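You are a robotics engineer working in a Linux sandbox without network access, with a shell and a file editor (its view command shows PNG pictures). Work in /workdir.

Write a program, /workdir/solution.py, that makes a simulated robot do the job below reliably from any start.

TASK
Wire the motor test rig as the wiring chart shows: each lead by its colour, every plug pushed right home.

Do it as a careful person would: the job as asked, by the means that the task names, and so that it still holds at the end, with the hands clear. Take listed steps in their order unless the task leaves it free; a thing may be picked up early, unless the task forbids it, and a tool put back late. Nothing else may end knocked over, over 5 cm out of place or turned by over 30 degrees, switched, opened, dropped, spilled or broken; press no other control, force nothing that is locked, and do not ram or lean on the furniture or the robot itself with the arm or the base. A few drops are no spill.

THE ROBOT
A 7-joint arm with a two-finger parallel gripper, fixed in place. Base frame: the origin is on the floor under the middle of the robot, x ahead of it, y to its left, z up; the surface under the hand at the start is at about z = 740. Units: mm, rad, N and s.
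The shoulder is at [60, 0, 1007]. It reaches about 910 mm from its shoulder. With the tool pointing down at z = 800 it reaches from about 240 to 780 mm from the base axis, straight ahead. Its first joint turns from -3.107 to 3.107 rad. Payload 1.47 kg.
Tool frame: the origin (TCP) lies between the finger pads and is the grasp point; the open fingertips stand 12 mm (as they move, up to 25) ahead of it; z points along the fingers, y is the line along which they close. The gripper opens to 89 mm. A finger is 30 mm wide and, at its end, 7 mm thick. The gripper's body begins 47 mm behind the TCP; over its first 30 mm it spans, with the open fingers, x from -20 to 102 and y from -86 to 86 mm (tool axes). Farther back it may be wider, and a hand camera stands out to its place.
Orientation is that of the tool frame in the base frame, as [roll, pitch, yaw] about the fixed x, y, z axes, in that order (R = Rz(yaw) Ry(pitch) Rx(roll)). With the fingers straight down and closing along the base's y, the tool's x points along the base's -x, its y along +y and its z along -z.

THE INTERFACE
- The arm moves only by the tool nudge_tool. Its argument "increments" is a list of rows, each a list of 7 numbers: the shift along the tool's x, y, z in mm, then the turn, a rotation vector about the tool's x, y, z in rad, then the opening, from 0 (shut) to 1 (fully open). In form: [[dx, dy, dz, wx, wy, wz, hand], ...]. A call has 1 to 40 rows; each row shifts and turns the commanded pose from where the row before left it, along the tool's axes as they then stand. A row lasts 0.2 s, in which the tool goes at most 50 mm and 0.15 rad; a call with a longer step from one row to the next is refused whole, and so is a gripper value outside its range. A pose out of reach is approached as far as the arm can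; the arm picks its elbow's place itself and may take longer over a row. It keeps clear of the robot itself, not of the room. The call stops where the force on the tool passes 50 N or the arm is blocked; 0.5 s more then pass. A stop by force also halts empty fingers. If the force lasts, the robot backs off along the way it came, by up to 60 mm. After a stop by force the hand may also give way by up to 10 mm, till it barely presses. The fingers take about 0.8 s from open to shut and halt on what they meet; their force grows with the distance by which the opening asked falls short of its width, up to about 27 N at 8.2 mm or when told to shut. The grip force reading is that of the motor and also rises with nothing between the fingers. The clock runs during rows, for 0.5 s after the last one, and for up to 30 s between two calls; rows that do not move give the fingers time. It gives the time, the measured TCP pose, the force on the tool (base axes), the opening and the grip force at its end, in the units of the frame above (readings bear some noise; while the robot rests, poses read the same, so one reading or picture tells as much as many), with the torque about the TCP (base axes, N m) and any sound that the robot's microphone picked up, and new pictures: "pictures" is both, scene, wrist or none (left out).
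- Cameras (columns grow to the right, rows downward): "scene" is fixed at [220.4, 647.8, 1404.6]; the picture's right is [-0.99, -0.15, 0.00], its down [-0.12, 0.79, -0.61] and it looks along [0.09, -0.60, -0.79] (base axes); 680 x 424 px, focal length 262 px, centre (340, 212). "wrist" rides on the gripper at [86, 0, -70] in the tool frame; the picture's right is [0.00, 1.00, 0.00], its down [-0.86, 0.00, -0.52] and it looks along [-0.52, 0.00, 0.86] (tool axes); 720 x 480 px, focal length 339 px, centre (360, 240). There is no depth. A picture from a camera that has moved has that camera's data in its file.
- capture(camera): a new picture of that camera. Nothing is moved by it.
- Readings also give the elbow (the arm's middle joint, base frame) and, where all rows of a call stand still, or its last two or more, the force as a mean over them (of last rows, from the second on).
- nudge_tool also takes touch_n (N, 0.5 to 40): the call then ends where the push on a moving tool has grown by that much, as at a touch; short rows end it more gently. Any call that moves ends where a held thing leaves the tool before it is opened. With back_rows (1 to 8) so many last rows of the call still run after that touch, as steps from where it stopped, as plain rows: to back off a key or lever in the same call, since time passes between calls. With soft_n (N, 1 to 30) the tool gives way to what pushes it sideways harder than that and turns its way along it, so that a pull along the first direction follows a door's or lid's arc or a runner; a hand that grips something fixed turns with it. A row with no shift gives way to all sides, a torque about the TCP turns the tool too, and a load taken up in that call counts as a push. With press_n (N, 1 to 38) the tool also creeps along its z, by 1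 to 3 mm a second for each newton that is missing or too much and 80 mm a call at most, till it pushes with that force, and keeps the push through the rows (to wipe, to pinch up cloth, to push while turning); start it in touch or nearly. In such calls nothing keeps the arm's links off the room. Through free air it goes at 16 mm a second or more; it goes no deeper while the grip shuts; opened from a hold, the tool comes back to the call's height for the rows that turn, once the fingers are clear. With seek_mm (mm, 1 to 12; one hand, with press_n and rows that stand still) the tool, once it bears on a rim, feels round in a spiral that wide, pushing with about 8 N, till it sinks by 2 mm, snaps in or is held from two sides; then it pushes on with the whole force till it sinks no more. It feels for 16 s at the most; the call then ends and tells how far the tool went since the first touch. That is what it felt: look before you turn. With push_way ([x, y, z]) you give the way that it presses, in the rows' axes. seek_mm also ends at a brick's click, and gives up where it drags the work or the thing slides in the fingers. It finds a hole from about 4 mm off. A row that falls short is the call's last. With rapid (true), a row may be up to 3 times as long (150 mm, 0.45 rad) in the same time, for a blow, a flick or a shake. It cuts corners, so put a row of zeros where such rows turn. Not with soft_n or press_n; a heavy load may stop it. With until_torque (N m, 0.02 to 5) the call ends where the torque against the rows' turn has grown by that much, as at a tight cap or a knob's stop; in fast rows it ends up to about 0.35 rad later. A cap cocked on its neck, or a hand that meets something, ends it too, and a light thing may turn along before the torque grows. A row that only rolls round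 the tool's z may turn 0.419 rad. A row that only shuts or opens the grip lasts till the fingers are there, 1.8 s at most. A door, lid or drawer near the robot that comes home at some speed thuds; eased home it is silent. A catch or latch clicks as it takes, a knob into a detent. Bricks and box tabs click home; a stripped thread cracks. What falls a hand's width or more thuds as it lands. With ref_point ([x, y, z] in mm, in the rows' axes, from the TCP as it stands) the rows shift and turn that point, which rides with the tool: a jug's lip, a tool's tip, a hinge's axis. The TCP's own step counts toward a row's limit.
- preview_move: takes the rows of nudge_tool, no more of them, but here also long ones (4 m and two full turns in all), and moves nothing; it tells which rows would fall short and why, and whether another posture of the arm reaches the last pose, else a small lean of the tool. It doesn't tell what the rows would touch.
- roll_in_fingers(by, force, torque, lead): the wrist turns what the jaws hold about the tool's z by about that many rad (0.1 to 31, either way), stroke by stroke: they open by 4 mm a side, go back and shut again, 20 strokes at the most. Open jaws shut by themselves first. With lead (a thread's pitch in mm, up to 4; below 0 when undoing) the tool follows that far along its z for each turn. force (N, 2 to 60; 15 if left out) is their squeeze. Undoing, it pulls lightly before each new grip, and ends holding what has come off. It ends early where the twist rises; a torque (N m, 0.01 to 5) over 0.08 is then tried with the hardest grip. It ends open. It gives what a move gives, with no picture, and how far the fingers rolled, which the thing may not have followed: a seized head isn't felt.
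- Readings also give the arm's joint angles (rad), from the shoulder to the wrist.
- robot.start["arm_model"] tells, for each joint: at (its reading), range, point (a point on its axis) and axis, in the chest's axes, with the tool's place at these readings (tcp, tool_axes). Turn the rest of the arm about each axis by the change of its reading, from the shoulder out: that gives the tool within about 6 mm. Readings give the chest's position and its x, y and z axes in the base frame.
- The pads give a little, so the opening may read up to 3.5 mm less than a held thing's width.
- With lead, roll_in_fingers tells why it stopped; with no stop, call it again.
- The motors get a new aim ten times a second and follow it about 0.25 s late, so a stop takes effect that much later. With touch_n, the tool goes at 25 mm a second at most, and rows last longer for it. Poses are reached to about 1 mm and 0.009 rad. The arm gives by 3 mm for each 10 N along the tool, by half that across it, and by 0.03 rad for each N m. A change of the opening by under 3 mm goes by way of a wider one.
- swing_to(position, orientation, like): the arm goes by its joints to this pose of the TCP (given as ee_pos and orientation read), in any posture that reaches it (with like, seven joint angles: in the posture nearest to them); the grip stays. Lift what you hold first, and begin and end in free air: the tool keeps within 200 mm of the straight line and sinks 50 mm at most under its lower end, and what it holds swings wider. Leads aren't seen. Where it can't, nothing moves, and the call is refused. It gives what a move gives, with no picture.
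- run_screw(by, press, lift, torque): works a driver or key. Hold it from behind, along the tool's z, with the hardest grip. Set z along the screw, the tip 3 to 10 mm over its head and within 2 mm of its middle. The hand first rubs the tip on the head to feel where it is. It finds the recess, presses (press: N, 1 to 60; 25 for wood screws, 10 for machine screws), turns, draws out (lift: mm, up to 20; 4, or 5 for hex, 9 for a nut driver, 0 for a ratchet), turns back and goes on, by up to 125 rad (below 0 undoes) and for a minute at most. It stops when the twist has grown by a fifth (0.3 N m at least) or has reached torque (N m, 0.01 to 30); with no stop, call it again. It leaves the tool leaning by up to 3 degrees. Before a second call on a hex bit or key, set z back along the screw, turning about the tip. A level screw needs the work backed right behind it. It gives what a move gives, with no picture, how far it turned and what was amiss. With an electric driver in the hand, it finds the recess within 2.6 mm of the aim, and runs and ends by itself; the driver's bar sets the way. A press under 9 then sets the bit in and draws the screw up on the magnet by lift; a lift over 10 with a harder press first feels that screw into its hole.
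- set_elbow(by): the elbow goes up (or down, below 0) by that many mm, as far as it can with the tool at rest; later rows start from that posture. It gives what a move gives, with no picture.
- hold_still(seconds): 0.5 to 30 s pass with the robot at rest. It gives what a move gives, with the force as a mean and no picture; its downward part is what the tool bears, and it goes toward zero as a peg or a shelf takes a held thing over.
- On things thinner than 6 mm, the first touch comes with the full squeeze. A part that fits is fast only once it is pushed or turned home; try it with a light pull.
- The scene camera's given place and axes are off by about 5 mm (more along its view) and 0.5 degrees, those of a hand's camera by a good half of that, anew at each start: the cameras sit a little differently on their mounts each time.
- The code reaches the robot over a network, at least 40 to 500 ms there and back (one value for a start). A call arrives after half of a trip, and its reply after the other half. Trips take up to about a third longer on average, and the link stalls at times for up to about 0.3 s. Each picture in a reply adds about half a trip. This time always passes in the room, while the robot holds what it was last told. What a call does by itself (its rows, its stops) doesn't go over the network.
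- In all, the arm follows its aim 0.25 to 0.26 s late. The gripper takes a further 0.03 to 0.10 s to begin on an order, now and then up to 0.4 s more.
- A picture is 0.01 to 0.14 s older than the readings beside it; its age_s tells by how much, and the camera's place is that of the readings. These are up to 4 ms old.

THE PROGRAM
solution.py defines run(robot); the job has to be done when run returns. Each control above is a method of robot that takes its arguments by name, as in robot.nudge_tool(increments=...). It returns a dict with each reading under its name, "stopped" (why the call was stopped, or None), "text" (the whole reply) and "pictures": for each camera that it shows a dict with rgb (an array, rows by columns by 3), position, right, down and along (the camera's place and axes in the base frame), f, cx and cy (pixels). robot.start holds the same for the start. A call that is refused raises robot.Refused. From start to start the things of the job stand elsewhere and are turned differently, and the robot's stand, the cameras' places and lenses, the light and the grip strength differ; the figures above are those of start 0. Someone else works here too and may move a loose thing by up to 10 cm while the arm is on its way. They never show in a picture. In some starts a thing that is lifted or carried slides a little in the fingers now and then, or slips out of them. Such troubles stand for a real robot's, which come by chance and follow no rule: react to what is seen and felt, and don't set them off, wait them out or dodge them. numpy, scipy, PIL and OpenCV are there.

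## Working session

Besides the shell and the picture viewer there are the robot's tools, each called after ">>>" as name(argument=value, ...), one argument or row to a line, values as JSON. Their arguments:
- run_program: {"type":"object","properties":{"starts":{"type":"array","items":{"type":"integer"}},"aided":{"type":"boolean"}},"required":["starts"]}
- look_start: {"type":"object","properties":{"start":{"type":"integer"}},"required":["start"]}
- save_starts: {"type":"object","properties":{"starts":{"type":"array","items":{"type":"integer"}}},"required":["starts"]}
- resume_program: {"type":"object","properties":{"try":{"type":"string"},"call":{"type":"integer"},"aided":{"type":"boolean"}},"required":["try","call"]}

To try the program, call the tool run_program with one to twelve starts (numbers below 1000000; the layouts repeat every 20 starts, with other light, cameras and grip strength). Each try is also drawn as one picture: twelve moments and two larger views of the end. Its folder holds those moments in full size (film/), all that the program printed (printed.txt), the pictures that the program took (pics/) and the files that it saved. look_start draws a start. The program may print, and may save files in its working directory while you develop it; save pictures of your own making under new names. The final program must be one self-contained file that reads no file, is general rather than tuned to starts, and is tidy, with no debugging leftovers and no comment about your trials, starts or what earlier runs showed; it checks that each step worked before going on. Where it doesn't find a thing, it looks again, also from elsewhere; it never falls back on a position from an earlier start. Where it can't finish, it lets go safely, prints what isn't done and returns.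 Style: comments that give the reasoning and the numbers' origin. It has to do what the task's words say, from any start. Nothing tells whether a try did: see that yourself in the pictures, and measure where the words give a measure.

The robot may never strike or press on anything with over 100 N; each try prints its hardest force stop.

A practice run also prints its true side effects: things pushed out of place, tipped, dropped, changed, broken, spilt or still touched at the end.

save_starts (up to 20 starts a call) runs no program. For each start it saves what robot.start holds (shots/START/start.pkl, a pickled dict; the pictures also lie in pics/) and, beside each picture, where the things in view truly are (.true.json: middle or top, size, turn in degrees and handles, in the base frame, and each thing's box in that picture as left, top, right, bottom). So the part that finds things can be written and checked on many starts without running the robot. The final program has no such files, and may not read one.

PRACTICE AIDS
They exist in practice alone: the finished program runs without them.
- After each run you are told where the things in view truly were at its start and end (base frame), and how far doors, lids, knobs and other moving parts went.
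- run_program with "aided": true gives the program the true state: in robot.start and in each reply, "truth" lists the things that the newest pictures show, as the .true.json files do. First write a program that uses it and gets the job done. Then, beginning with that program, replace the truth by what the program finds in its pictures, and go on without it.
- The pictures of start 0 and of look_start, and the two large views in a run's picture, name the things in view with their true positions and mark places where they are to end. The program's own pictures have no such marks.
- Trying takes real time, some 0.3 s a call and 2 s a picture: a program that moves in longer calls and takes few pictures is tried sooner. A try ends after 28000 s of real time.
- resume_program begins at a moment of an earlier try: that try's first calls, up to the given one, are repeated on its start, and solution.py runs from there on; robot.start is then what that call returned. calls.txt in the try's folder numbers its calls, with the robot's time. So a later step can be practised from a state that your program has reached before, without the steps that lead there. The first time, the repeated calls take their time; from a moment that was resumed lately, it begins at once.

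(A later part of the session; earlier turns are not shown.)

```bash
cd /workdir && sed -n 420,850p solution.py
```

```text
            raise Trouble('the arm found no way to another posture')
        if self.reply['stopped']:
            self.aim = self.tool
            raise Trouble(self.reply['stopped'])
        self.aim = goal
        # An upper arm (297 mm) that stands nearly upright would tip over backward as the
        # hand comes nearer, so it is leant out to 0.55 rad.
        lean = self.reply['joint angles'][1]
        if side and lean < 0.45:
            self.note(self.robot.set_elbow(by=float(297 * (np.cos(0.55) - np.cos(lean)))))

    def change_side(self, point):
        """Swing by way of the upright elbow, which keeps the tool near the point all along."""
        other = -self.side
        self.swing(outward_pose(point, yaw=np.pi), 0)
        self.swing(outward_pose(point, yaw=-0.3 * other), other)


def share_of(part):
    """The kernel that takes the mean over a part."""
    return (part / part.sum()).astype(np.float32)


def balance_of(view, rig):
    """Factors per channel that give the board one standard colour, whatever the light."""
    board = rig.moved([0, BOARD_V, BOARD_W, 0, 0, 0])
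    grid = plane_grid(board, np.arange(-300.0, 300, 6), np.arange(-120.0, 50, 6), 1)
    colours = view.sample(view.rgb, grid)[view.shows(grid)]
    return (np.array([170.0, 130.0, 82.0]) / np.median(colours, axis=0)).astype(np.float32)


def has_colour(rgb, colour):
    """Which of these balanced pixels have a lead's colour.

    Log ratios don't change with shade. As (red/green, green/blue) they are about:
    board (0.3, 0.4), red (1.1, 0.2), yellow (0.3, 1.5), green (-0.7, 0.7),
    blue (-0.4, -0.5), black (0.15, 0.2). The limits lie half way between.
    """
    logs = np.log(rgb + 8)
    warm, sunny = logs[..., 0] - logs[..., 1], logs[..., 1] - logs[..., 2]
    if colour == 'red':
        return warm > 0.7
    if colour == 'yellow':
        return (sunny > 0.95) & (warm > -0.1) & (warm < 0.6)
    if colour == 'green':
        return (warm < -0.25) & (sunny > 0.3)
    if colour == 'blue':
        return (warm < 0.0) & (sunny < -0.22)
    return ((rgb.max(axis=-1) < 90) & (rgb[..., 0] - rgb[..., 2] < 26)
            & (warm > -0.2) & (warm < 0.4) & (sunny > -0.2))


def read_chart(view, rig, balance):
    """{socket: colour} from the chart's row of ten dots, or None.

    The chart draws the modules and their sockets in the rig's own order, and each
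    dot has the colour of the lead that goes there.
    """
    sheet = rig.moved([0, CHART_V, CHART_W, -CHART_LEAN, 0, 0])
    us, ws = np.arange(-340.0, 341.0), np.arange(-90.0, 91.0)
    flat = view.sample(view.rgb * balance, plane_grid(sheet, us, ws, 2))
    radius = np.hypot(*np.mgrid[-13:14, -13:14])

    def mean_over(image, where):
        return cv2.filter2D(image, -1, share_of(where))

    # A dot (radius 8) is of one colour inside and unlike the paper round it.
    inside = mean_over(flat, radius < 5)
    spread = np.sqrt(np.maximum(mean_over(flat ** 2, radius < 5) - inside ** 2, 0).sum(axis=2))
    contrast = np.linalg.norm(inside - mean_over(flat, (radius > 10.5) & (radius < 13)), axis=2)
    dot = np.clip(contrast - 2.5 * spread, 0, 70)
    places = np.arange(10) - 4.5
    rows, cols = np.mgrid[20:len(ws) - 20, 215:len(us) - 215]
    best, dots = 0.0, None
    for pitch in CHART_PITCH * np.arange(0.86, 1.14, 0.01):
        for slope in np.arange(-0.08, 0.081, 0.02):
            across = np.round(places * pitch).astype(int)
            rise = np.round(places * pitch * slope).astype(int)
            total = sum(dot[rows + r, cols + c] for r, c in zip(rise, across))
            at = np.unravel_index(total.argmax(), total.shape)
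            if total[at] > best:
                best, dots = total[at], (rows[at] + rise, cols[at] + across)
    if dots is None or dot[dots].min() < 10:
        return None
    marks = np.array([has_colour(inside[dots], colour) for colour in COLOURS])
    if np.any(marks.sum(axis=1) != 2) or np.any(marks.sum(axis=0) != 1):
        return None
    return {socket: COLOURS[index] for socket, index in enumerate(marks.argmax(axis=0))}


def hand_mask(view, tool, opening):
    """Pixels that the fingers and their links may cover, with 2 mm to spare."""
    gap = opening / 2
    finger = [(gap - 2, FINGER_TIP + 2), (gap + 11, FINGER_TIP + 2), (gap + 18, -20), (gap - 2, -20)]
    link = [(gap - 2, -8), (gap + 22, -8), (gap + 45, -47), (gap - 2, -47)]
    return np.any([view.covered(tool([(x, side * y, z) for x in (-20, 19) for y, z in part]))
                   for side in (-1, 1) for part in (finger, link)], axis=0)


def lead_masks(view, balance, hidden):
    """{colour: 1 where a pixel that isn't hidden has that lead's colour, else 0}"""
    def grown(mask, by):
        return cv2.dilate(mask.astype(np.uint8), np.ones((2 * by + 1, 2 * by + 1))) > 0

    rgb = view.rgb * balance
    masks = {colour: has_colour(rgb, colour) for colour in COLOURS}
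    # Green or blue that blurs into the board looks black. Black that blurs into
    # the board looks like board in shade, so that counts only next to full black.
    black = masks['black'] & ~grown(masks['green'] | masks['blue'], 2)
    masks['black'] = grown(black, 1) & (rgb.max(axis=-1) < 110)
    return {colour: (mask & ~hidden).astype(np.float32) for colour, mask in masks.items()}


def body_outline(view, plug):
    """Points (plug frame) along the body's outline in the picture, with outward normals.

    A rounded box is a smaller box grown by the rounding, so the points lie on that
    smaller box. Those behind the boot and cable are left out.
    """
    corners = lattice((-1, 1), (-1, 1), (-1, 1)) * (BODY - BODY_ROUNDING)
    pixels = view.project(plug(corners))
    hull = cv2.convexHull(pixels.astype(np.float32), returnPoints=False).ravel()
    points, normals = [], []
    for a, b in zip(hull, np.roll(hull, -1)):
        along = pixels[b] - pixels[a]
        normal = np.array([along[1], -along[0]]) / max(np.linalg.norm(along), 1e-6)
        normal *= np.sign(normal @ (pixels[a] - pixels.mean(axis=0)))
        count = int(np.linalg.norm(along) / view.scale(plug.origin) / 1.2)
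        for share in (np.arange(count) + 0.5) / max(count, 1):
            points.append(corners[a] + share * (corners[b] - corners[a]))
            normals.append(normal)
    points, normals = np.array(points), np.array(normals)
    tail = view.project(plug([[0, y, 0] for y in np.arange(-BODY[1], -40, -1.0)]))
    edge = view.project(plug(points)) + normals * BODY_ROUNDING * view.scale(plug.origin)
    clear = np.linalg.norm(edge[:, None] - tail, axis=2).min(axis=1) > 4.5 * view.scale(plug.origin)
    return points[clear], normals[clear]


def body_edges(view, mask, plug, reach):
    """Where the outline truly runs: the sharpest step out of the plug's colour near each point."""
    points, normals = body_outline(view, plug)
    scale = view.scale(plug.origin)
    offsets = np.arange(-reach * scale - 2, reach * scale + 2.1, 0.5)
    lines = ((view.project(plug(points)) + normals * BODY_ROUNDING * scale)[:, None]
             + normals[:, None] * offsets[:, None])
    colours = np.stack([pick(view.rgb[..., channel], lines) for channel in range(3)], axis=-1)
    step = np.linalg.norm(gaussian_filter1d(colours, 1.5, axis=1, order=1), axis=2)
    within = pick(mask, lines)
    strength = step[:, 4:-4] * np.maximum(within[:, :-8] - within[:, 8:], 0)
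    at = strength.argmax(axis=1) + 4
    near = np.abs(np.arange(len(offsets)) - at[:, None]) <= 3
    weight = near * step ** 2 + 1e-9
    pixels = (weight[..., None] * lines).sum(axis=1) / weight.sum(axis=1, keepdims=True)
    found = (strength.max(axis=1) > 1.0) & view.shows(plug(points), 8)
    return points[found], normals[found], pixels[found], len(points)


def fit_plug(view, mask, plug, freedom):
    """Fit a plug's pose to its outline in the picture.

    freedom says how far each of the pose's six numbers may be off (0 holds it).
    Returns the pose and the share of the outline that lies on a real edge.
    """
    freedom = np.array(freedom, float)
    start, x = plug, np.zeros(6)
    for reach in (4.0, 2.5, 1.5):
        points, normals, pixels, count = body_edges(view, mask, plug, reach)
        if len(points) < 12:
            return plug, 0.0

        def misfit(x):
            pose = start.moved(x * freedom)
            gaps = ((view.project(pose(points)) - pixels) * normals).sum(axis=1) / view.scale(pose.origin)
            return np.concatenate([gaps + BODY_ROUNDING, 0.3 * x])

        fit = least_squares(misfit, x, loss='cauchy', f_scale=0.4, max_nfev=30)
        x = fit.x
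        plug = start.moved(x * freedom)
    return plug, np.sum(np.abs(fit.fun[:-6]) < 0.7) / count


def tail_evidence(view, mask, plug):
    """Near 1 where the lead's colour goes on behind the body and not before it."""
    axis = np.array([[0, y, 0] for y in np.arange(22.0, 32.0)])
    return (pick(mask, view.project(plug(-axis))).mean()
            - pick(mask, view.project(plug(axis))).mean())


def plug_pattern(x, y):
    body = (np.abs(x) < 5.5) & (np.abs(y) < 14)
    tail = (np.abs(x) < 2) & (y < -15) & (y > -31)
    beside = (np.abs(x) < 15) & (np.abs(y) < 27) & ((np.abs(x) > 9.5) | (y > 20))
    return 0.8 * share_of(body) + 0.2 * share_of(tail) - share_of(beside)


def lying_matches(view, mask, rig):
    """Frames on the board, or on the table round it, at which the mask looks like a plug, the best first."""
    cell = 1.5
    floor = rig.moved([0, 0, BOARD_W + BODY[2], 0, 0, 0])
    us, vs = np.arange(-460, 460, cell), np.arange(-330, 20, cell)
    top = view.sample(mask, plane_grid(floor, us, vs, 1))
    top[np.ix_(vs > -2, np.abs(us) < MODULES_U + 40)] = 0      # the modules and what they hide
    across, ahead = np.meshgrid(*[np.arange(-22, 23) * cell] * 2)
    headings = np.radians(np.arange(0, 360, 15))
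    scores = [cv2.filter2D(top, -1, plug_pattern(across * cos + ahead * sin, ahead * cos - across * sin))
              for cos, sin in zip(np.cos(headings), np.sin(headings))]
    score, best_heading = np.max(scores, axis=0), np.argmax(scores, axis=0)
    while score.max() >= 0.55:       # a bare cable scores 0.5
        row, col = np.unravel_index(score.argmax(), score.shape)
        cv2.circle(score, (int(col), int(row)), int(11 / cell), 0, -1)
        match = floor.moved([us[col], vs[row], 0, 0, 0, headings[best_heading[row, col]]])
        if abs(us[col]) > BOARD_SIZE[0] / 2 or abs(vs[row] - BOARD_V) > BOARD_SIZE[1] / 2:
            sight = match.origin - view.camera.origin
            match = match.shifted(sight * BOARD_THICKNESS / abs(sight[2]))
        yield match


def lying_plugs(view, mask, rig):
    """Poses of the loose plugs of the mask's colour, the clearest first."""
    plugs = []
    for guess in islice(lying_matches(view, mask, rig), 6):
        plug, quality = fit_plug(view, mask, guess, [4, 4, 0, 0, 0, 0.3])
        evidence = tail_evidence(view, mask, plug)
        if evidence < 0:
            plug = plug.moved([0, 0, 0, 0, 0, np.pi])
        if quality > 0.45:
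            plugs.append((quality + 0.3 * abs(evidence), plug))
    distinct = []
    for _, plug in sorted(plugs, key=lambda entry: -entry[0]):
        if not any(np.all(np.abs(other.local(plug.origin))[:2] < [9, 27]) for other in distinct):
            distinct.append(plug)
    return distinct


def modules_mask(view, rig):
    return view.covered(rig(lattice((-MODULES_U - 3, MODULES_U + 3), (-3, 70), (BOARD_W, MODULES_TOP))))


def lies_clear(view, masks, colour, plug, rig):
    """Whether nothing else of any lead is seen where the open fingers go down to the plug.

    A cable that got between them too would catch on their pads.
    """
    room = view.covered(plug(lattice((-23, 23), (-23, 12), (-BODY[2], -BOARD_W)))) & ~modules_mask(view, rig)
    own = view.covered(plug(lattice((-9, 9), (-40, 50), (-BODY[2], BODY[2]))))
    pin = view.covered(plug(lattice((-5, 5), (BODY[1] - 2, PIN_TIP + 4), (-BODY[2], BODY[2]))))
    pixels = sum(mask[room & ~(own if name == colour else pin)].sum() for name, mask in masks.items())
    return pixels / view.scale(plug.origin) ** 2 < 8 * CABLE_WIDTH      # 8 mm of cable


def lead_points(looks, rig, u):
    """{colour: points of that lead, 2 mm apart, in the rig's frame} over the board round u.

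    A cable may stand in the air. A point counts where all of the looks (view, masks)
    but one, in which it may be hidden, show the lead's colour.
    """
    grid = np.mgrid[u - 160:u + 160:2, -230:-25:2, BOARD_W - 4:CARRY_W + 30:2].reshape(3, -1).T
    misses = 0
    for view, masks in looks:
        colours = np.dstack([masks[colour] for colour in COLOURS]) * ~modules_mask(view, rig)[..., None]
        cols, rows = np.round(view.project(rig(grid))).astype(int).T
        misses += 1 - colours[rows % len(colours), cols % colours.shape[1]] * view.shows(rig(grid))[:, None]
    return {colour: grid[count < 1.5] for colour, count in zip(COLOURS, misses.T)}


def cable_spots(points, colour):
    """Frames (in the rig's) on the lead, y along it, where it is about level and has room for the fingers."""
    own = points[colour]
    others = np.vstack([points[name] for name in COLOURS if name != colour])
    for point in own[::5]:
        stretch = own[np.linalg.norm(own - point, axis=1) < FINGER_HALF_WIDTH + 3]
        middle = stretch.mean(axis=0)
        spread, axes = np.linalg.eigh((stretch - middle).T @ (stretch - middle) / len(stretch))
        along = axes[:, 2]
        # An unbroken stretch of 36 mm scatters by 10 mm along itself.
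        if spread[2] < 8.5 ** 2 or abs(along[2]) > 0.5:
            continue
        spot = level(middle, np.arctan2(-along[0], along[1]))
        x, y, z = spot.local(np.vstack([own[np.abs(spot.local(own)[:, 0]) > 8], others])).T
        if np.sum((np.abs(x) < 19) & (np.abs(y) < FINGER_HALF_WIDTH + 2) & (z > -7)) < 10:     # 3 mm of cable
            yield spot


def in_socket(rig, socket, depth):
    """The pose of a plug in line with a socket, its pin's tip that deep in."""
    return rig.moved([SOCKET_U[socket], depth - PIN_TIP, 0, 0, 0, 0])


def seen_depth(view, mask, rig, socket):
    """How deep a plug of the mask's colour is in the socket, or None if none is seen there.

    It is told by the shoulder where the body (12 mm wide) ends and the boot (7.5) begins.
    """
    step = 0.25
    us, vs = np.arange(-7.5, 7.6, step), np.arange(-18.0, -48.0, -step)
    underside = rig.moved([SOCKET_U[socket], 0, 1 - BODY[2], 0, 0, 0])
    width = view.sample(mask, plane_grid(underside, us, vs, 1)).sum(axis=1) * step
    span = int(4 / step)
    means = np.convolve(width, np.ones(span) / span, 'valid')
    at = np.argmax(means[:-span] - means[span:])
    if not (9.5 < means[at] < 14 and 4 < means[at + span] < means[at] - 2.5):
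        return None
    return vs[at + span] + PIN_TIP + BODY[1] - 1      # its rounding puts the shoulder 1 mm ahead


# ---------------------------------------------------------------- the job

PICK_OPENING = 28.0          # 8 mm to spare on each side of a plug
RELEASE_OPENING = 22.0       # clears the plugs next door, 38 mm off
TRAVEL_W = MODULES_TOP + FINGER_TIP + 4      # the TCP's height at which the fingers pass over all of the rig
CLEAR_W = 200.0              # too high for a cable that is plugged in to reach
CARRY_W = 34.0               # a carried plug's height, clear of the plugs that are in
SEATING_FORCE = 12.5         # the socket's spring takes 8 N; the loose rig slides at about 16


def tilt_for(*points):
    """The lean that the tool needs to reach these points.

    Upright it reaches about 720 mm from the shoulder; from 670 on, the wrist
    (247 mm behind the TCP) is kept back so that the arm isn't stretched.
    """
    far = max(np.hypot(*(point - SHOULDER)[:2]) for point in points)
    return float(np.clip((far - 670) / 247, 0, 0.35))


def grasp_of(plug, tilt):
    """The tool's pose on a plug: the fingers end 4.5 mm short of its front and 1.8 mm of its underside."""
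    ahead = BODY[1] - 4.5 - FINGER_TIP * np.sin(tilt) - FINGER_HALF_WIDTH * np.cos(tilt)
    above = -BODY[2] + 1.8 + FINGER_TIP * np.cos(tilt) + FINGER_HALF_WIDTH * np.sin(tilt)
    return hand_pose(plug, [0, ahead, above], tilt)


class Job:
    def __init__(self, robot):
        self.robot = robot
        self.arm = Arm(robot)
        self.mount = np.zeros(6)     # the hand camera's error
        self.rig = None
        self.labels = None           # templates of the lettering over the sockets
        self.balance = None
        self.chart = {}              # socket: colour
        self.places = dict.fromkeys(COLOURS, 0.0)    # u at which each lead was seen laid out
        self.filled = set()
        self.grasp = None            # the tool's pose in the held plug's frame
        self.trail = []              # poses that lead back to where that plug lay
        self.pinched = []            # places where a cable has been gripped, not to be tried twice
        self.last_u = 0.0            # where along the board the fingers last let go

    # ------------------------------------------------------------ looking

    def view(self):
        return View(self.arm.reply['pictures']['wrist'], self.mount)

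    def look(self, pose):
        self.get_ready(pose)
        self.arm.go(pose, picture=True)
        return self.view()

    def masks(self, view):
        """The leads' colours in the picture just taken."""
        return lead_masks(view, self.balance, hand_mask(view, self.arm.tool, self.arm.width))

    def overhead(self):
        """The nearest point high over the board's middle, where the arm is free in any posture."""
        u, _, w = self.rig.local(self.arm.tool.origin)
        return self.rig([np.clip(u, -150, 150), -140, max(w, CLEAR_W)])

    def get_ready(self, *poses):
        """Change the arm's posture if it can't pass through the poses."""
        arm = self.arm
        if arm.reaches(*poses):
            return
        point = self.overhead()
        arm.feel(Frame(point, arm.aim.axes))
        if np.linalg.norm(arm.tool.origin - point) < 25 and np.linalg.norm(arm.force) < 3:
            for _ in range(2):
                arm.change_side(point)
                if arm.reaches(*poses):
                    return
        raise Trouble('no posture of the arm reaches there')

    def views_of_room(self):
        """The scene picture, then both cameras' pictures with the hand in other places."""
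        yield View(self.robot.capture(camera='scene')['pictures']['scene'])
        for angle in (0.8, 0.0, -0.8, 1.6, -1.6):
            point = SHOULDER + [400 * np.cos(angle), 400 * np.sin(angle), 100]
            try:
                self.arm.swing(outward_pose(point, tilt=0.2, yaw=-0.2), 1)
            except Trouble as trouble:
                print(f'Looking round: {trouble}.')
            for camera in ('wrist', 'scene'):
                yield View(self.robot.capture(camera=camera)['pictures'][camera])

    def close_in(self, marks):
        """Bring a rough rig frame to within a few mm. Returns the views from above and from the front."""
        above = self.look(hand_pose(self.rig, [0, -130, 290]))
        self.rig = find_board(above, self.rig) or self.rig
        front = self.look(hand_pose(self.rig, [0, -110, 130], tilt=0.55))
        rig, match = align_front(front, self.rig, marks)
        if match < 0.65:         # the right place matches by about 0.9
            raise Trouble("the modules' fronts were not found")
        self.rig = rig
        return above, front

    def survey(self):
        """Find the rig's exact place and the camera mount's error from the sockets, seen from five sides."""
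        arm = self.arm
        start = hand_pose(self.rig, [0, -130, 290])
        arm.swing(start, 1 if wrap(self.rig.heading + np.pi / 2 - bearing(start.origin)) < 0 else -1)
        above, front = self.close_in([(socket_template(1.0), u, 0) for u in SOCKET_U])
        views = [front]
        for u, v, w, tilt, yaw in [(0, -75, 70, 0.35, 0), (0, -90, 70, 0, 0),
                                   (-50, -80, 90, 0.2, -0.7), (40, -80, 90, 0.3, 0.25)]:
            pose = hand_pose(self.rig, [u * arm.side, v, w], tilt, yaw * arm.side)
            if arm.reaches(pose):
                views.append(self.look(pose))
        sightings = [seen for view in views for index in range(10) if (seen := see_socket(view, self.rig, index))]
        if len(sightings) < 15:
            raise Trouble('too few sockets were seen')
        # The mount is off by about 3 mm (more along the view) and 0.005 rad.
        rig, mount, misfit = adjust(sightings, self.rig, [20, 20, 20, 0.05, 3, 3, 6, 0.005, 0.005, 0.005])
        if misfit > 0.6:
            raise Trouble('the views of the sockets do not agree')
        self.rig, self.mount = rig, mount
        for view in (above, front):
            view.camera = view.given.moved(mount)
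        self.labels = [label_picture(front, rig, index, 0.25) for index in range(10)]
        self.balance = balance_of(above, rig)

    def study_chart(self):
        """The open fingers cover a part of the chart, so there are several places to read it from."""
```

```bash
cd /workdir && sed -n 850,1260p solution.py
```

```text
        """The open fingers cover a part of the chart, so there are several places to read it from."""
        for u, v, w, tilt in [(0, -100, 320, 0.35), (0, -90, 300, 0.6), (-50, -100, 340, 0.5), (50, -100, 340, 0.5)]:
            self.chart = read_chart(self.look(hand_pose(self.rig, [u, v, w], tilt)), self.rig, self.balance)
            if self.chart:
                return
        raise Trouble('the chart could not be read')

    def find_rig_and_chart(self):
        for view in self.views_of_room():
            self.rig = find_board(view)
            if self.rig is None:
                continue
            try:
                self.survey()
                self.study_chart()
                return
            except Trouble as trouble:
                print(f'Looking at the rig: {trouble}.')
                self.arm.feel(Frame(self.overhead(), self.arm.aim.axes))
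        raise Trouble('the rig and its chart were not made out')

    def follow_rig(self, view):
        """Check by the lettering that the rig stands where it did, and follow a small shift."""
        sightings = [seen for index, template in enumerate(self.labels)
                     if (seen := see_label(view, self.rig, index, template))]
        if len(sightings) >= 2:
            rig = adjust(sightings, self.rig, [5, 5, 0, 0.005] + [0] * 6)[0]
            place = np.mean([place for _, place, _ in sightings], axis=0)
            if np.linalg.norm(rig(place) - self.rig(place)) > 1.2:       # less is within the measure's error
                self.rig = rig
        return len(sightings)

    def find_rig_again(self):
        _, front = self.close_in([(cv2.GaussianBlur(template, (0, 0), 2)[::4, ::4], u, LABEL_W)
                                  for template, u in zip(self.labels, SOCKET_U)])
        for _ in range(3):       # each round may turn the frame only a little
            self.follow_rig(front)

    def look_at_rig(self, u, v, w):
        """The view from a point of the rig's frame, with the rig's place checked."""
        for _ in range(2):
            view = self.look(hand_pose(self.rig, [u, v, w], tilt_for(self.rig([u, v + 25, 0]))))
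            if self.follow_rig(view) >= 2:
                return view
            self.find_rig_again()
        raise Trouble("the modules' lettering was not seen")

    def board_views(self, u):
        """Views of the board, with their masks: from near u first, then from all along it."""
        others = sorted(range(-260, 261, 130), key=lambda other: abs(other - u))
        for place in [np.clip(u, -270, 270)] + others:
            view = self.look_at_rig(place, -100, 130)
            yield view, self.masks(view)
        for place in others:
            view = self.look(hand_pose(self.rig, [place, -190, 130]))
            yield view, self.masks(view)

    def locate_leads(self):
        """Where along the board each lead is laid out."""
        unseen = list(COLOURS)
        for view, masks in self.board_views(0):
            for colour in tuple(unseen):
                plugs = lying_plugs(view, masks[colour], self.rig)
                if len(plugs) == 2:
                    self.places[colour] = self.middle_of(plugs)
                    unseen.remove(colour)
            if not unseen:
                break

    def middle_of(self, plugs):
        return float(np.mean([self.rig.local(plug.origin)[0] for plug in plugs]))

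    # ------------------------------------------------------------ picking up

    def empty_sockets(self, colour):
        return [socket for socket in self.chart if self.chart[socket] == colour and socket not in self.filled]

    def find_plugs(self, colour, count):
        """The lead's loose plugs: all of them if one view shows them, else as many as were seen."""
        found = []
        for view, masks in self.board_views(self.places[colour]):
            plugs = lying_plugs(view, masks[colour], self.rig)
            if len(plugs) >= count:
                return plugs[:count]
            found = found or plugs
        return found

    def choose(self, plugs, sockets):
        """The plug and socket to join next.

        The shortest way is best, unless it leads toward the lead's other plug: the cable
        would then hang over that plug, where the fingers have to go.
        """
        def cost(pair):
            u = self.rig.local(pair[0].origin)[0]
            way = SOCKET_U[pair[1]] - u
            return way * np.sign(self.middle_of(plugs) - u) > 10, abs(way)

        return min(product(plugs, sockets), key=cost)

    def hand_fits(self, pose):
        """Whether the hand, down at the board, is clear of the modules and of the plugs that are in."""
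        across = np.linspace(-1, 1, 7)
        fingers = self.rig.local(pose(lattice((-16, 0, 16), 24 * across, [FINGER_TIP])))
        body = self.rig.local(pose(lattice((-20, 55, 130), 86 * across, [-47])))     # with the camera
        u, v, w = np.vstack([fingers, body]).T
        if np.any((np.abs(u) < MODULES_U + 12) & (v > -4) & (w < MODULES_TOP + 4)):
            return False
        near = fingers[fingers[:, 1] > -2 * BODY[1] - BOOT_LENGTH - 4]
        return not np.any(np.abs(near[:, :1] - SOCKET_U[list(self.filled)]) < BODY[0] + 3)

    def holding(self):
        """A plug's body is 12 mm wide; a cable alone, or a cable with it, reads 3 mm off or more."""
        return self.arm.opening == 0 and abs(self.arm.width - 2 * BODY[0]) < 1.5

    def lower_and_grip(self, goal):
        """Come straight down, feeling for things in the way, and shut the fingers."""
        arm = self.arm
        arm.go(goal.shifted(12 * UP), step=5.0)
        arm.go(goal, step=2.0)
        if np.linalg.norm(arm.force) > 3:
            raise Trouble('something lies under the fingers')
        arm.grip(0)

    def pick_up(self, colour, plug, socket):
        arm = self.arm
        tilt = tilt_for(plug.origin, self.rig([SOCKET_U[socket], -20, 0]))
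        grasp, seated = grasp_of(plug, tilt), grasp_of(in_socket(self.rig, socket, PIN_LENGTH), tilt)
        if not self.hand_fits(grasp):
            raise Trouble('the plug lies too near the modules')
        self.get_ready(grasp.shifted(100 * UP), grasp, grasp.shifted(70 * UP), seated.shifted(CARRY_W * UP), seated)
        arm.go(grasp.shifted(100 * UP), grasp.shifted(55 * UP), picture=True)
        view = self.view()
        masks = self.masks(view)
        plug, quality = fit_plug(view, masks[colour], plug, [3, 3, 0, 0, 0, 0.2])
        if quality < 0.4:        # near 1 if it lies flat, 0.5 if a twisted cable has tipped it on its edge
            raise Trouble('from close by, no plug was seen to lie in that place')
        if not lies_clear(view, masks, colour, plug, self.rig):
            raise Trouble('a cable is in the way of the fingers')
        goal = grasp_of(plug, tilt)
        self.lower_and_grip(goal)
        if not self.holding():
            raise Trouble(f'the fingers shut to {arm.width} mm, which is no plug')
        # The pads centre and square the plug; only its place along them is the arm's to miss.
        self.grasp = hand_pose(level([0, 0, 0], 0), plug.local(arm.tool.origin) * [0, 1, 1], tilt)
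        self.trail = [goal]

    def pinch_for(self, colour, plug):
        """The tool's pose for pinching the cable as near behind a plug as there is room."""
        u = np.clip(self.rig.local(plug.origin)[0], -250, 250)
        looks = []
        for side, v, w, lean in [(-70, -100, 150, 0), (-50, -140, 130, 0.25), (50, -140, 130, 0.25),
                                 (70, -100, 150, 0), (0, -70, 170, 0)]:
            view = self.look(hand_pose(self.rig, [u + side, v, w], max(lean, tilt_for(self.rig([u + side, v, 0])))))
            looks.append((view, self.masks(view)))
        spots = [self.rig @ spot for spot in cable_spots(lead_points(looks, self.rig, u), colour)]
        for spot in sorted(spots, key=lambda spot: np.linalg.norm(spot.origin - plug([0, -40, 10]))):
            # The hand faces the modules, or the plug where the cable runs along the row.
            if spot.axes[:, 1] @ (self.rig.axes[:, 1] + 0.6 * plug.axes[:, 1]) < 0:
                spot = spot.moved([0, 0, 0, 0, 0, np.pi])
            # As for a plug, but with the fingertips 6 mm under the cable, or 0.5 mm over the board.
            sink = min(2, self.rig.local(spot.origin)[2] - BOARD_W - 4.7)
            grasp = grasp_of(spot.moved([0, 5, -sink, 0, 0, 0]), tilt_for(spot.origin))
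            tried = any(np.linalg.norm(spot.origin - point) < 15 for point in self.pinched)
            if self.hand_fits(grasp) and not tried:
                self.pinched.append(spot.origin)
                return grasp
        raise Trouble('no free stretch of the cable was seen')

    def draw_out(self, colour, plug):
        """Take a plug that can't be gripped where it lies back to its lead's own place, by the cable."""
        arm = self.arm
        grasp = self.pinch_for(colour, plug)
        u = np.clip(self.rig.local(plug.origin)[0], *(self.places[colour] + np.array([-0.5, 0.5]) * PLUG_SPACING))
        v = np.clip(self.rig.local(grasp.origin)[1] - 50, BOARD_V - BOARD_SIZE[1] / 2 + 25, -135)
        # It is lifted over the wiring and then drawn along the board, which lines the plug up.
        end = grasp_of(self.rig.moved([u, v, BOARD_W + BODY[2] + 3, 0, 0, 0]), tilt_for(self.rig([u, v, 0])))
        down = end.shifted(30 * self.rig.axes[:, 1])
        height = self.rig([0, 0, CARRY_W + FINGER_TIP])[2]
        path = [pose.shifted(max(0, height - pose.origin[2]) * UP) for pose in (grasp, down)] + [down, end]
        self.get_ready(grasp.shifted(100 * UP), grasp, *path)
        try:
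            arm.opening = RELEASE_OPENING
            arm.go(grasp.shifted(100 * UP))
            self.lower_and_grip(grasp)
            if arm.width < 1:
                raise Trouble('the fingers missed the cable')
            arm.feel(*path, step=5.0, force=4)
        finally:
            self.let_go()

    def put_back(self):
        """Lay a held plug down where it lay, which also squares it for the next grip."""
        while self.trail and self.arm.opening == 0 and self.arm.width > 2:
            pose = self.trail.pop()
            # Out of a socket it takes 8 N; nothing else should resist.
            if self.arm.feel(pose, step=3.0, force=12 if self.trail else 5):
                break

    def let_go(self):
        """Open and rise, the first 4 mm away from the modules, as the arm may be pressing on them."""
        arm = self.arm
        self.trail = []
        self.last_u, _, w = self.rig.local(arm.tool.origin)
        if w < TRAVEL_W or arm.opening == 0:
            arm.grip(max(arm.opening, RELEASE_OPENING))
            back = arm.aim.shifted(-4 * self.rig.axes[:, 1] + 4 * UP)
            arm.feel(back, back.shifted(max(0.0, TRAVEL_W - w - 4) * UP))
        arm.opening = PICK_OPENING

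    def come_free(self):
        """Rise clear of the wiring. A cable that has caught on a finger is slackened and tipped off."""
        arm = self.arm
        for tilt in (0.9, -0.6, 1.1, 0.0):
            ended = arm.feel(Frame(self.overhead(), arm.aim.axes), force=4)
            if np.linalg.norm(arm.force) < 3 and 'force' not in (ended or ''):
                return
            arm.feel(*(hand_pose(self.rig, [self.last_u, -90, 50], lean) for lean in (0, tilt, 0)), force=10)
        raise Caught('a cable hangs on the hand')

    # ------------------------------------------------------------ plugging in

    def tip(self, socket):
        """Where the held pin's tip is, from the socket's mouth (u, v, w); v is its depth."""
        plug = self.arm.tool @ self.grasp.inverse()
        return self.rig.local(plug([0, PIN_TIP, 0])) - [SOCKET_U[socket], 0, 0]

    def aim_at(self, socket, depth):
        return in_socket(self.rig, socket, depth) @ self.grasp

    def carry_to(self, pose, picture=False):
        self.arm.go(pose, step=5.0, force=8, picture=picture)
        if not self.holding():
            raise Trouble('the plug slipped out of the fingers')
        self.trail.append(pose)

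    def carry(self, socket):
        self.carry_to(self.arm.aim.shifted((CARRY_W - BOARD_W - BODY[2]) * UP))
        self.carry_to(self.aim_at(socket, -20).shifted(CARRY_W * UP), picture=True)
        if not self.follow_rig(self.view()):
            raise Trouble('the rig is not where it was')
        self.carry_to(self.aim_at(socket, -12))

    def enter(self, socket):
        """Put the pin's end into the hole. Its round tip finds the way from about 2 mm off."""
        arm = self.arm
        arm.heard = ''
        arm.go(self.aim_at(socket, -5), step=3.0, force=8)
        arm.feel(self.aim_at(socket, 6), step=1.0, force=9)
        if self.tip(socket)[1] < 3 and self.holding():       # in the hole it gets 3.5 to 6 mm deep
            way = self.rig.axes[:, 1] @ arm.aim.axes
            arm.send([], press_n=9, seek_mm=7, push_way=way.tolist())
            arm.aim = arm.tool
        u, depth, w = self.tip(socket)
        # The pads centre the plug, so whatever gave way more than 3 mm to the side is not the hole.
        if depth < 3 or abs(u) > 3 or not self.holding():
            raise Trouble('the pin did not go into the socket')
        # The hole shows where the tip truly is. A plug that has moved in the fingers has
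        # turned about the middle of the pads, and it binds unless it is levelled again.
        if abs(w) > 0.6:
            pivot = level([0, -2, 0], 0)
            pitch = w / (PIN_TIP + 2)
            self.grasp = pivot @ Frame([0, 0, 0], turn(x=pitch)) @ pivot.inverse() @ self.grasp
        self.grasp = self.grasp.shifted([u, 0, 0])
        arm.send(arm.rows([self.aim_at(socket, depth + 1)], 1.0, 0.02), touch_n=9)

    def push(self, socket):
        """Push till the plug stands firm. Returns whether the socket's catch has snapped."""
        arm = self.arm
        inward = self.rig.axes[:, 1]
        # The arm gives by about 2.5 mm under the socket's spring; the rest goes in steps of
        # 0.8 mm, each of which adds about 3 N once the plug stands.
        way = PIN_LENGTH + 2.5 - self.rig.local((arm.aim @ self.grasp.inverse())([0, PIN_TIP, 0]))[1]
        arm.feel(arm.aim.shifted(way * inward), step=1.0, force=13)
        for _ in range(14):
            if -arm.force @ inward > SEATING_FORCE or self.tip(socket)[1] > PIN_LENGTH + 5:
                break
            arm.send(arm.rows([arm.aim.shifted(0.8 * inward)], 1.0))
        return 'snap' in arm.heard

    def grip_in_socket(self, socket, depth):
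        """Take a fresh, square grip of a plug that the socket bears."""
        arm = self.arm
        plug = in_socket(self.rig, socket, min(depth, PIN_LENGTH))
        goal = grasp_of(plug, tilt_for(plug.origin))
        arm.grip(RELEASE_OPENING)
        if np.linalg.norm(arm.tool.origin - goal.origin) > 20:
            arm.go(goal.shifted(50 * UP))
        arm.go(goal, step=2.0)
        arm.grip(0)
        if not self.holding():
            raise Trouble('no plug was felt in the socket')
        self.grasp = plug.inverse() @ arm.tool

    def push_home(self, socket):
        """A plug that binds on the way is let go, so that it lines up in the hole, and gripped anew."""
        for _ in range(3):
            if self.push(socket):
                self.filled.add(socket)
                return
            depth = self.tip(socket)[1]
            if depth < 6 or not self.holding():
                raise Trouble('the plug did not go home')
            self.grip_in_socket(socket, depth)

    def wire_plug(self, colour):
        """Take one loose plug of the lead to one of its sockets."""
        sockets = self.empty_sockets(colour)
        plugs = self.find_plugs(colour, len(sockets))
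        if not plugs:
            print(f'No loose {colour} plug is in view.')
            self.draw_out(colour, self.rig.moved([self.last_u, -60, BOARD_W, 0, 0, 0]))
            return
        plug, socket = self.choose(plugs, sockets)
        try:
            self.pick_up(colour, plug, socket)
        except Trouble as trouble:
            print(f'The {colour} plug was not taken: {trouble}.')
            self.let_go()
            # One that someone has moved meanwhile needs no more than a new try.
            if any(np.linalg.norm(seen.origin - plug.origin) < 15 for seen in self.find_plugs(colour, len(sockets))):
                self.draw_out(colour, plug)
            return
        try:
            self.carry(socket)
            self.enter(socket)
            self.push_home(socket)
        except Trouble:
            self.put_back()
            raise
        finally:
            self.let_go()
        self.inspect(socket)

    # ------------------------------------------------------------ checking

    def depth_in(self, socket):
        """How deep the right plug is seen to be in the socket: 0 if that is empty, None if it is hidden."""
        for v, w in [(-40, TRAVEL_W), (-65, TRAVEL_W), (-30, TRAVEL_W + 25)]:
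            view = self.look_at_rig(SOCKET_U[socket], v, w)
            if see_socket(view, self.rig, socket):
                return 0.0
            depth = seen_depth(view, self.masks(view)[self.chart[socket]], self.rig, socket)
            if depth is not None:
                return max(depth, 1.0)
        return None

    def inspect(self, socket):
        """Look whether a socket has its plug home, and push one that stands out."""
        # The picture is good to about 1 mm, and counts for less once a fresh push has been made.
        for slack in (1.8, 3.0, 3.0):
            depth = self.depth_in(socket)
            if depth is None:        # then the catch's snap is all that there is to go by
                return
            if depth > PIN_LENGTH - slack:
                self.filled.add(socket)
                return
            self.filled.discard(socket)
            if depth == 0:
                return
            try:
                self.grip_in_socket(socket, depth)
                self.push(socket)
            finally:
                self.let_go()

    def attempt(self, what, step, *arguments):
        """Whether a step went through. If not, the hand is brought clear for the next."""
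        try:
            step(*arguments)
            return True
        except (Trouble, self.robot.Refused) as trouble:
            print(f'{what}: {trouble}.')
            self.come_free()
            return False

    def inspect_all(self, sockets):
        for socket in sockets:
            self.attempt(f'Checking socket {socket + 1}', self.inspect, socket)

    def wire_lead(self, colour):
        for _ in range(7):           # two for its plugs, five to spare
            if self.empty_sockets(colour) and not self.attempt(f'Wiring the {colour} lead', self.wire_plug, colour):
                self.inspect_all(self.empty_sockets(colour))

    def run(self):
        self.find_rig_and_chart()
        self.arm.opening = PICK_OPENING
        self.attempt('Looking over the leads', self.locate_leads)
        for _ in range(3):
            # From the middle outward, so that no cable hangs over a lead that still lies on the board.
            for colour in sorted(COLOURS, key=lambda colour: abs(self.places[colour])):
                self.wire_lead(colour)
            self.inspect_all(range(len(SOCKET_U)))
            if len(self.filled) == len(SOCKET_U):
                break
        self.come_free()


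def run(robot):
    job = Job(robot)
    try:
        job.run()
    except (Trouble, Caught, robot.Refused) as trouble:
        print(f'Stopped: {trouble}.')
    missing = [str(socket + 1) for socket in range(len(SOCKET_U)) if socket not in job.filled]
    print(f'Not done: no plug is home in sockets {", ".join(missing)} (from the left).' if missing
          else 'All ten plugs are home.')
```

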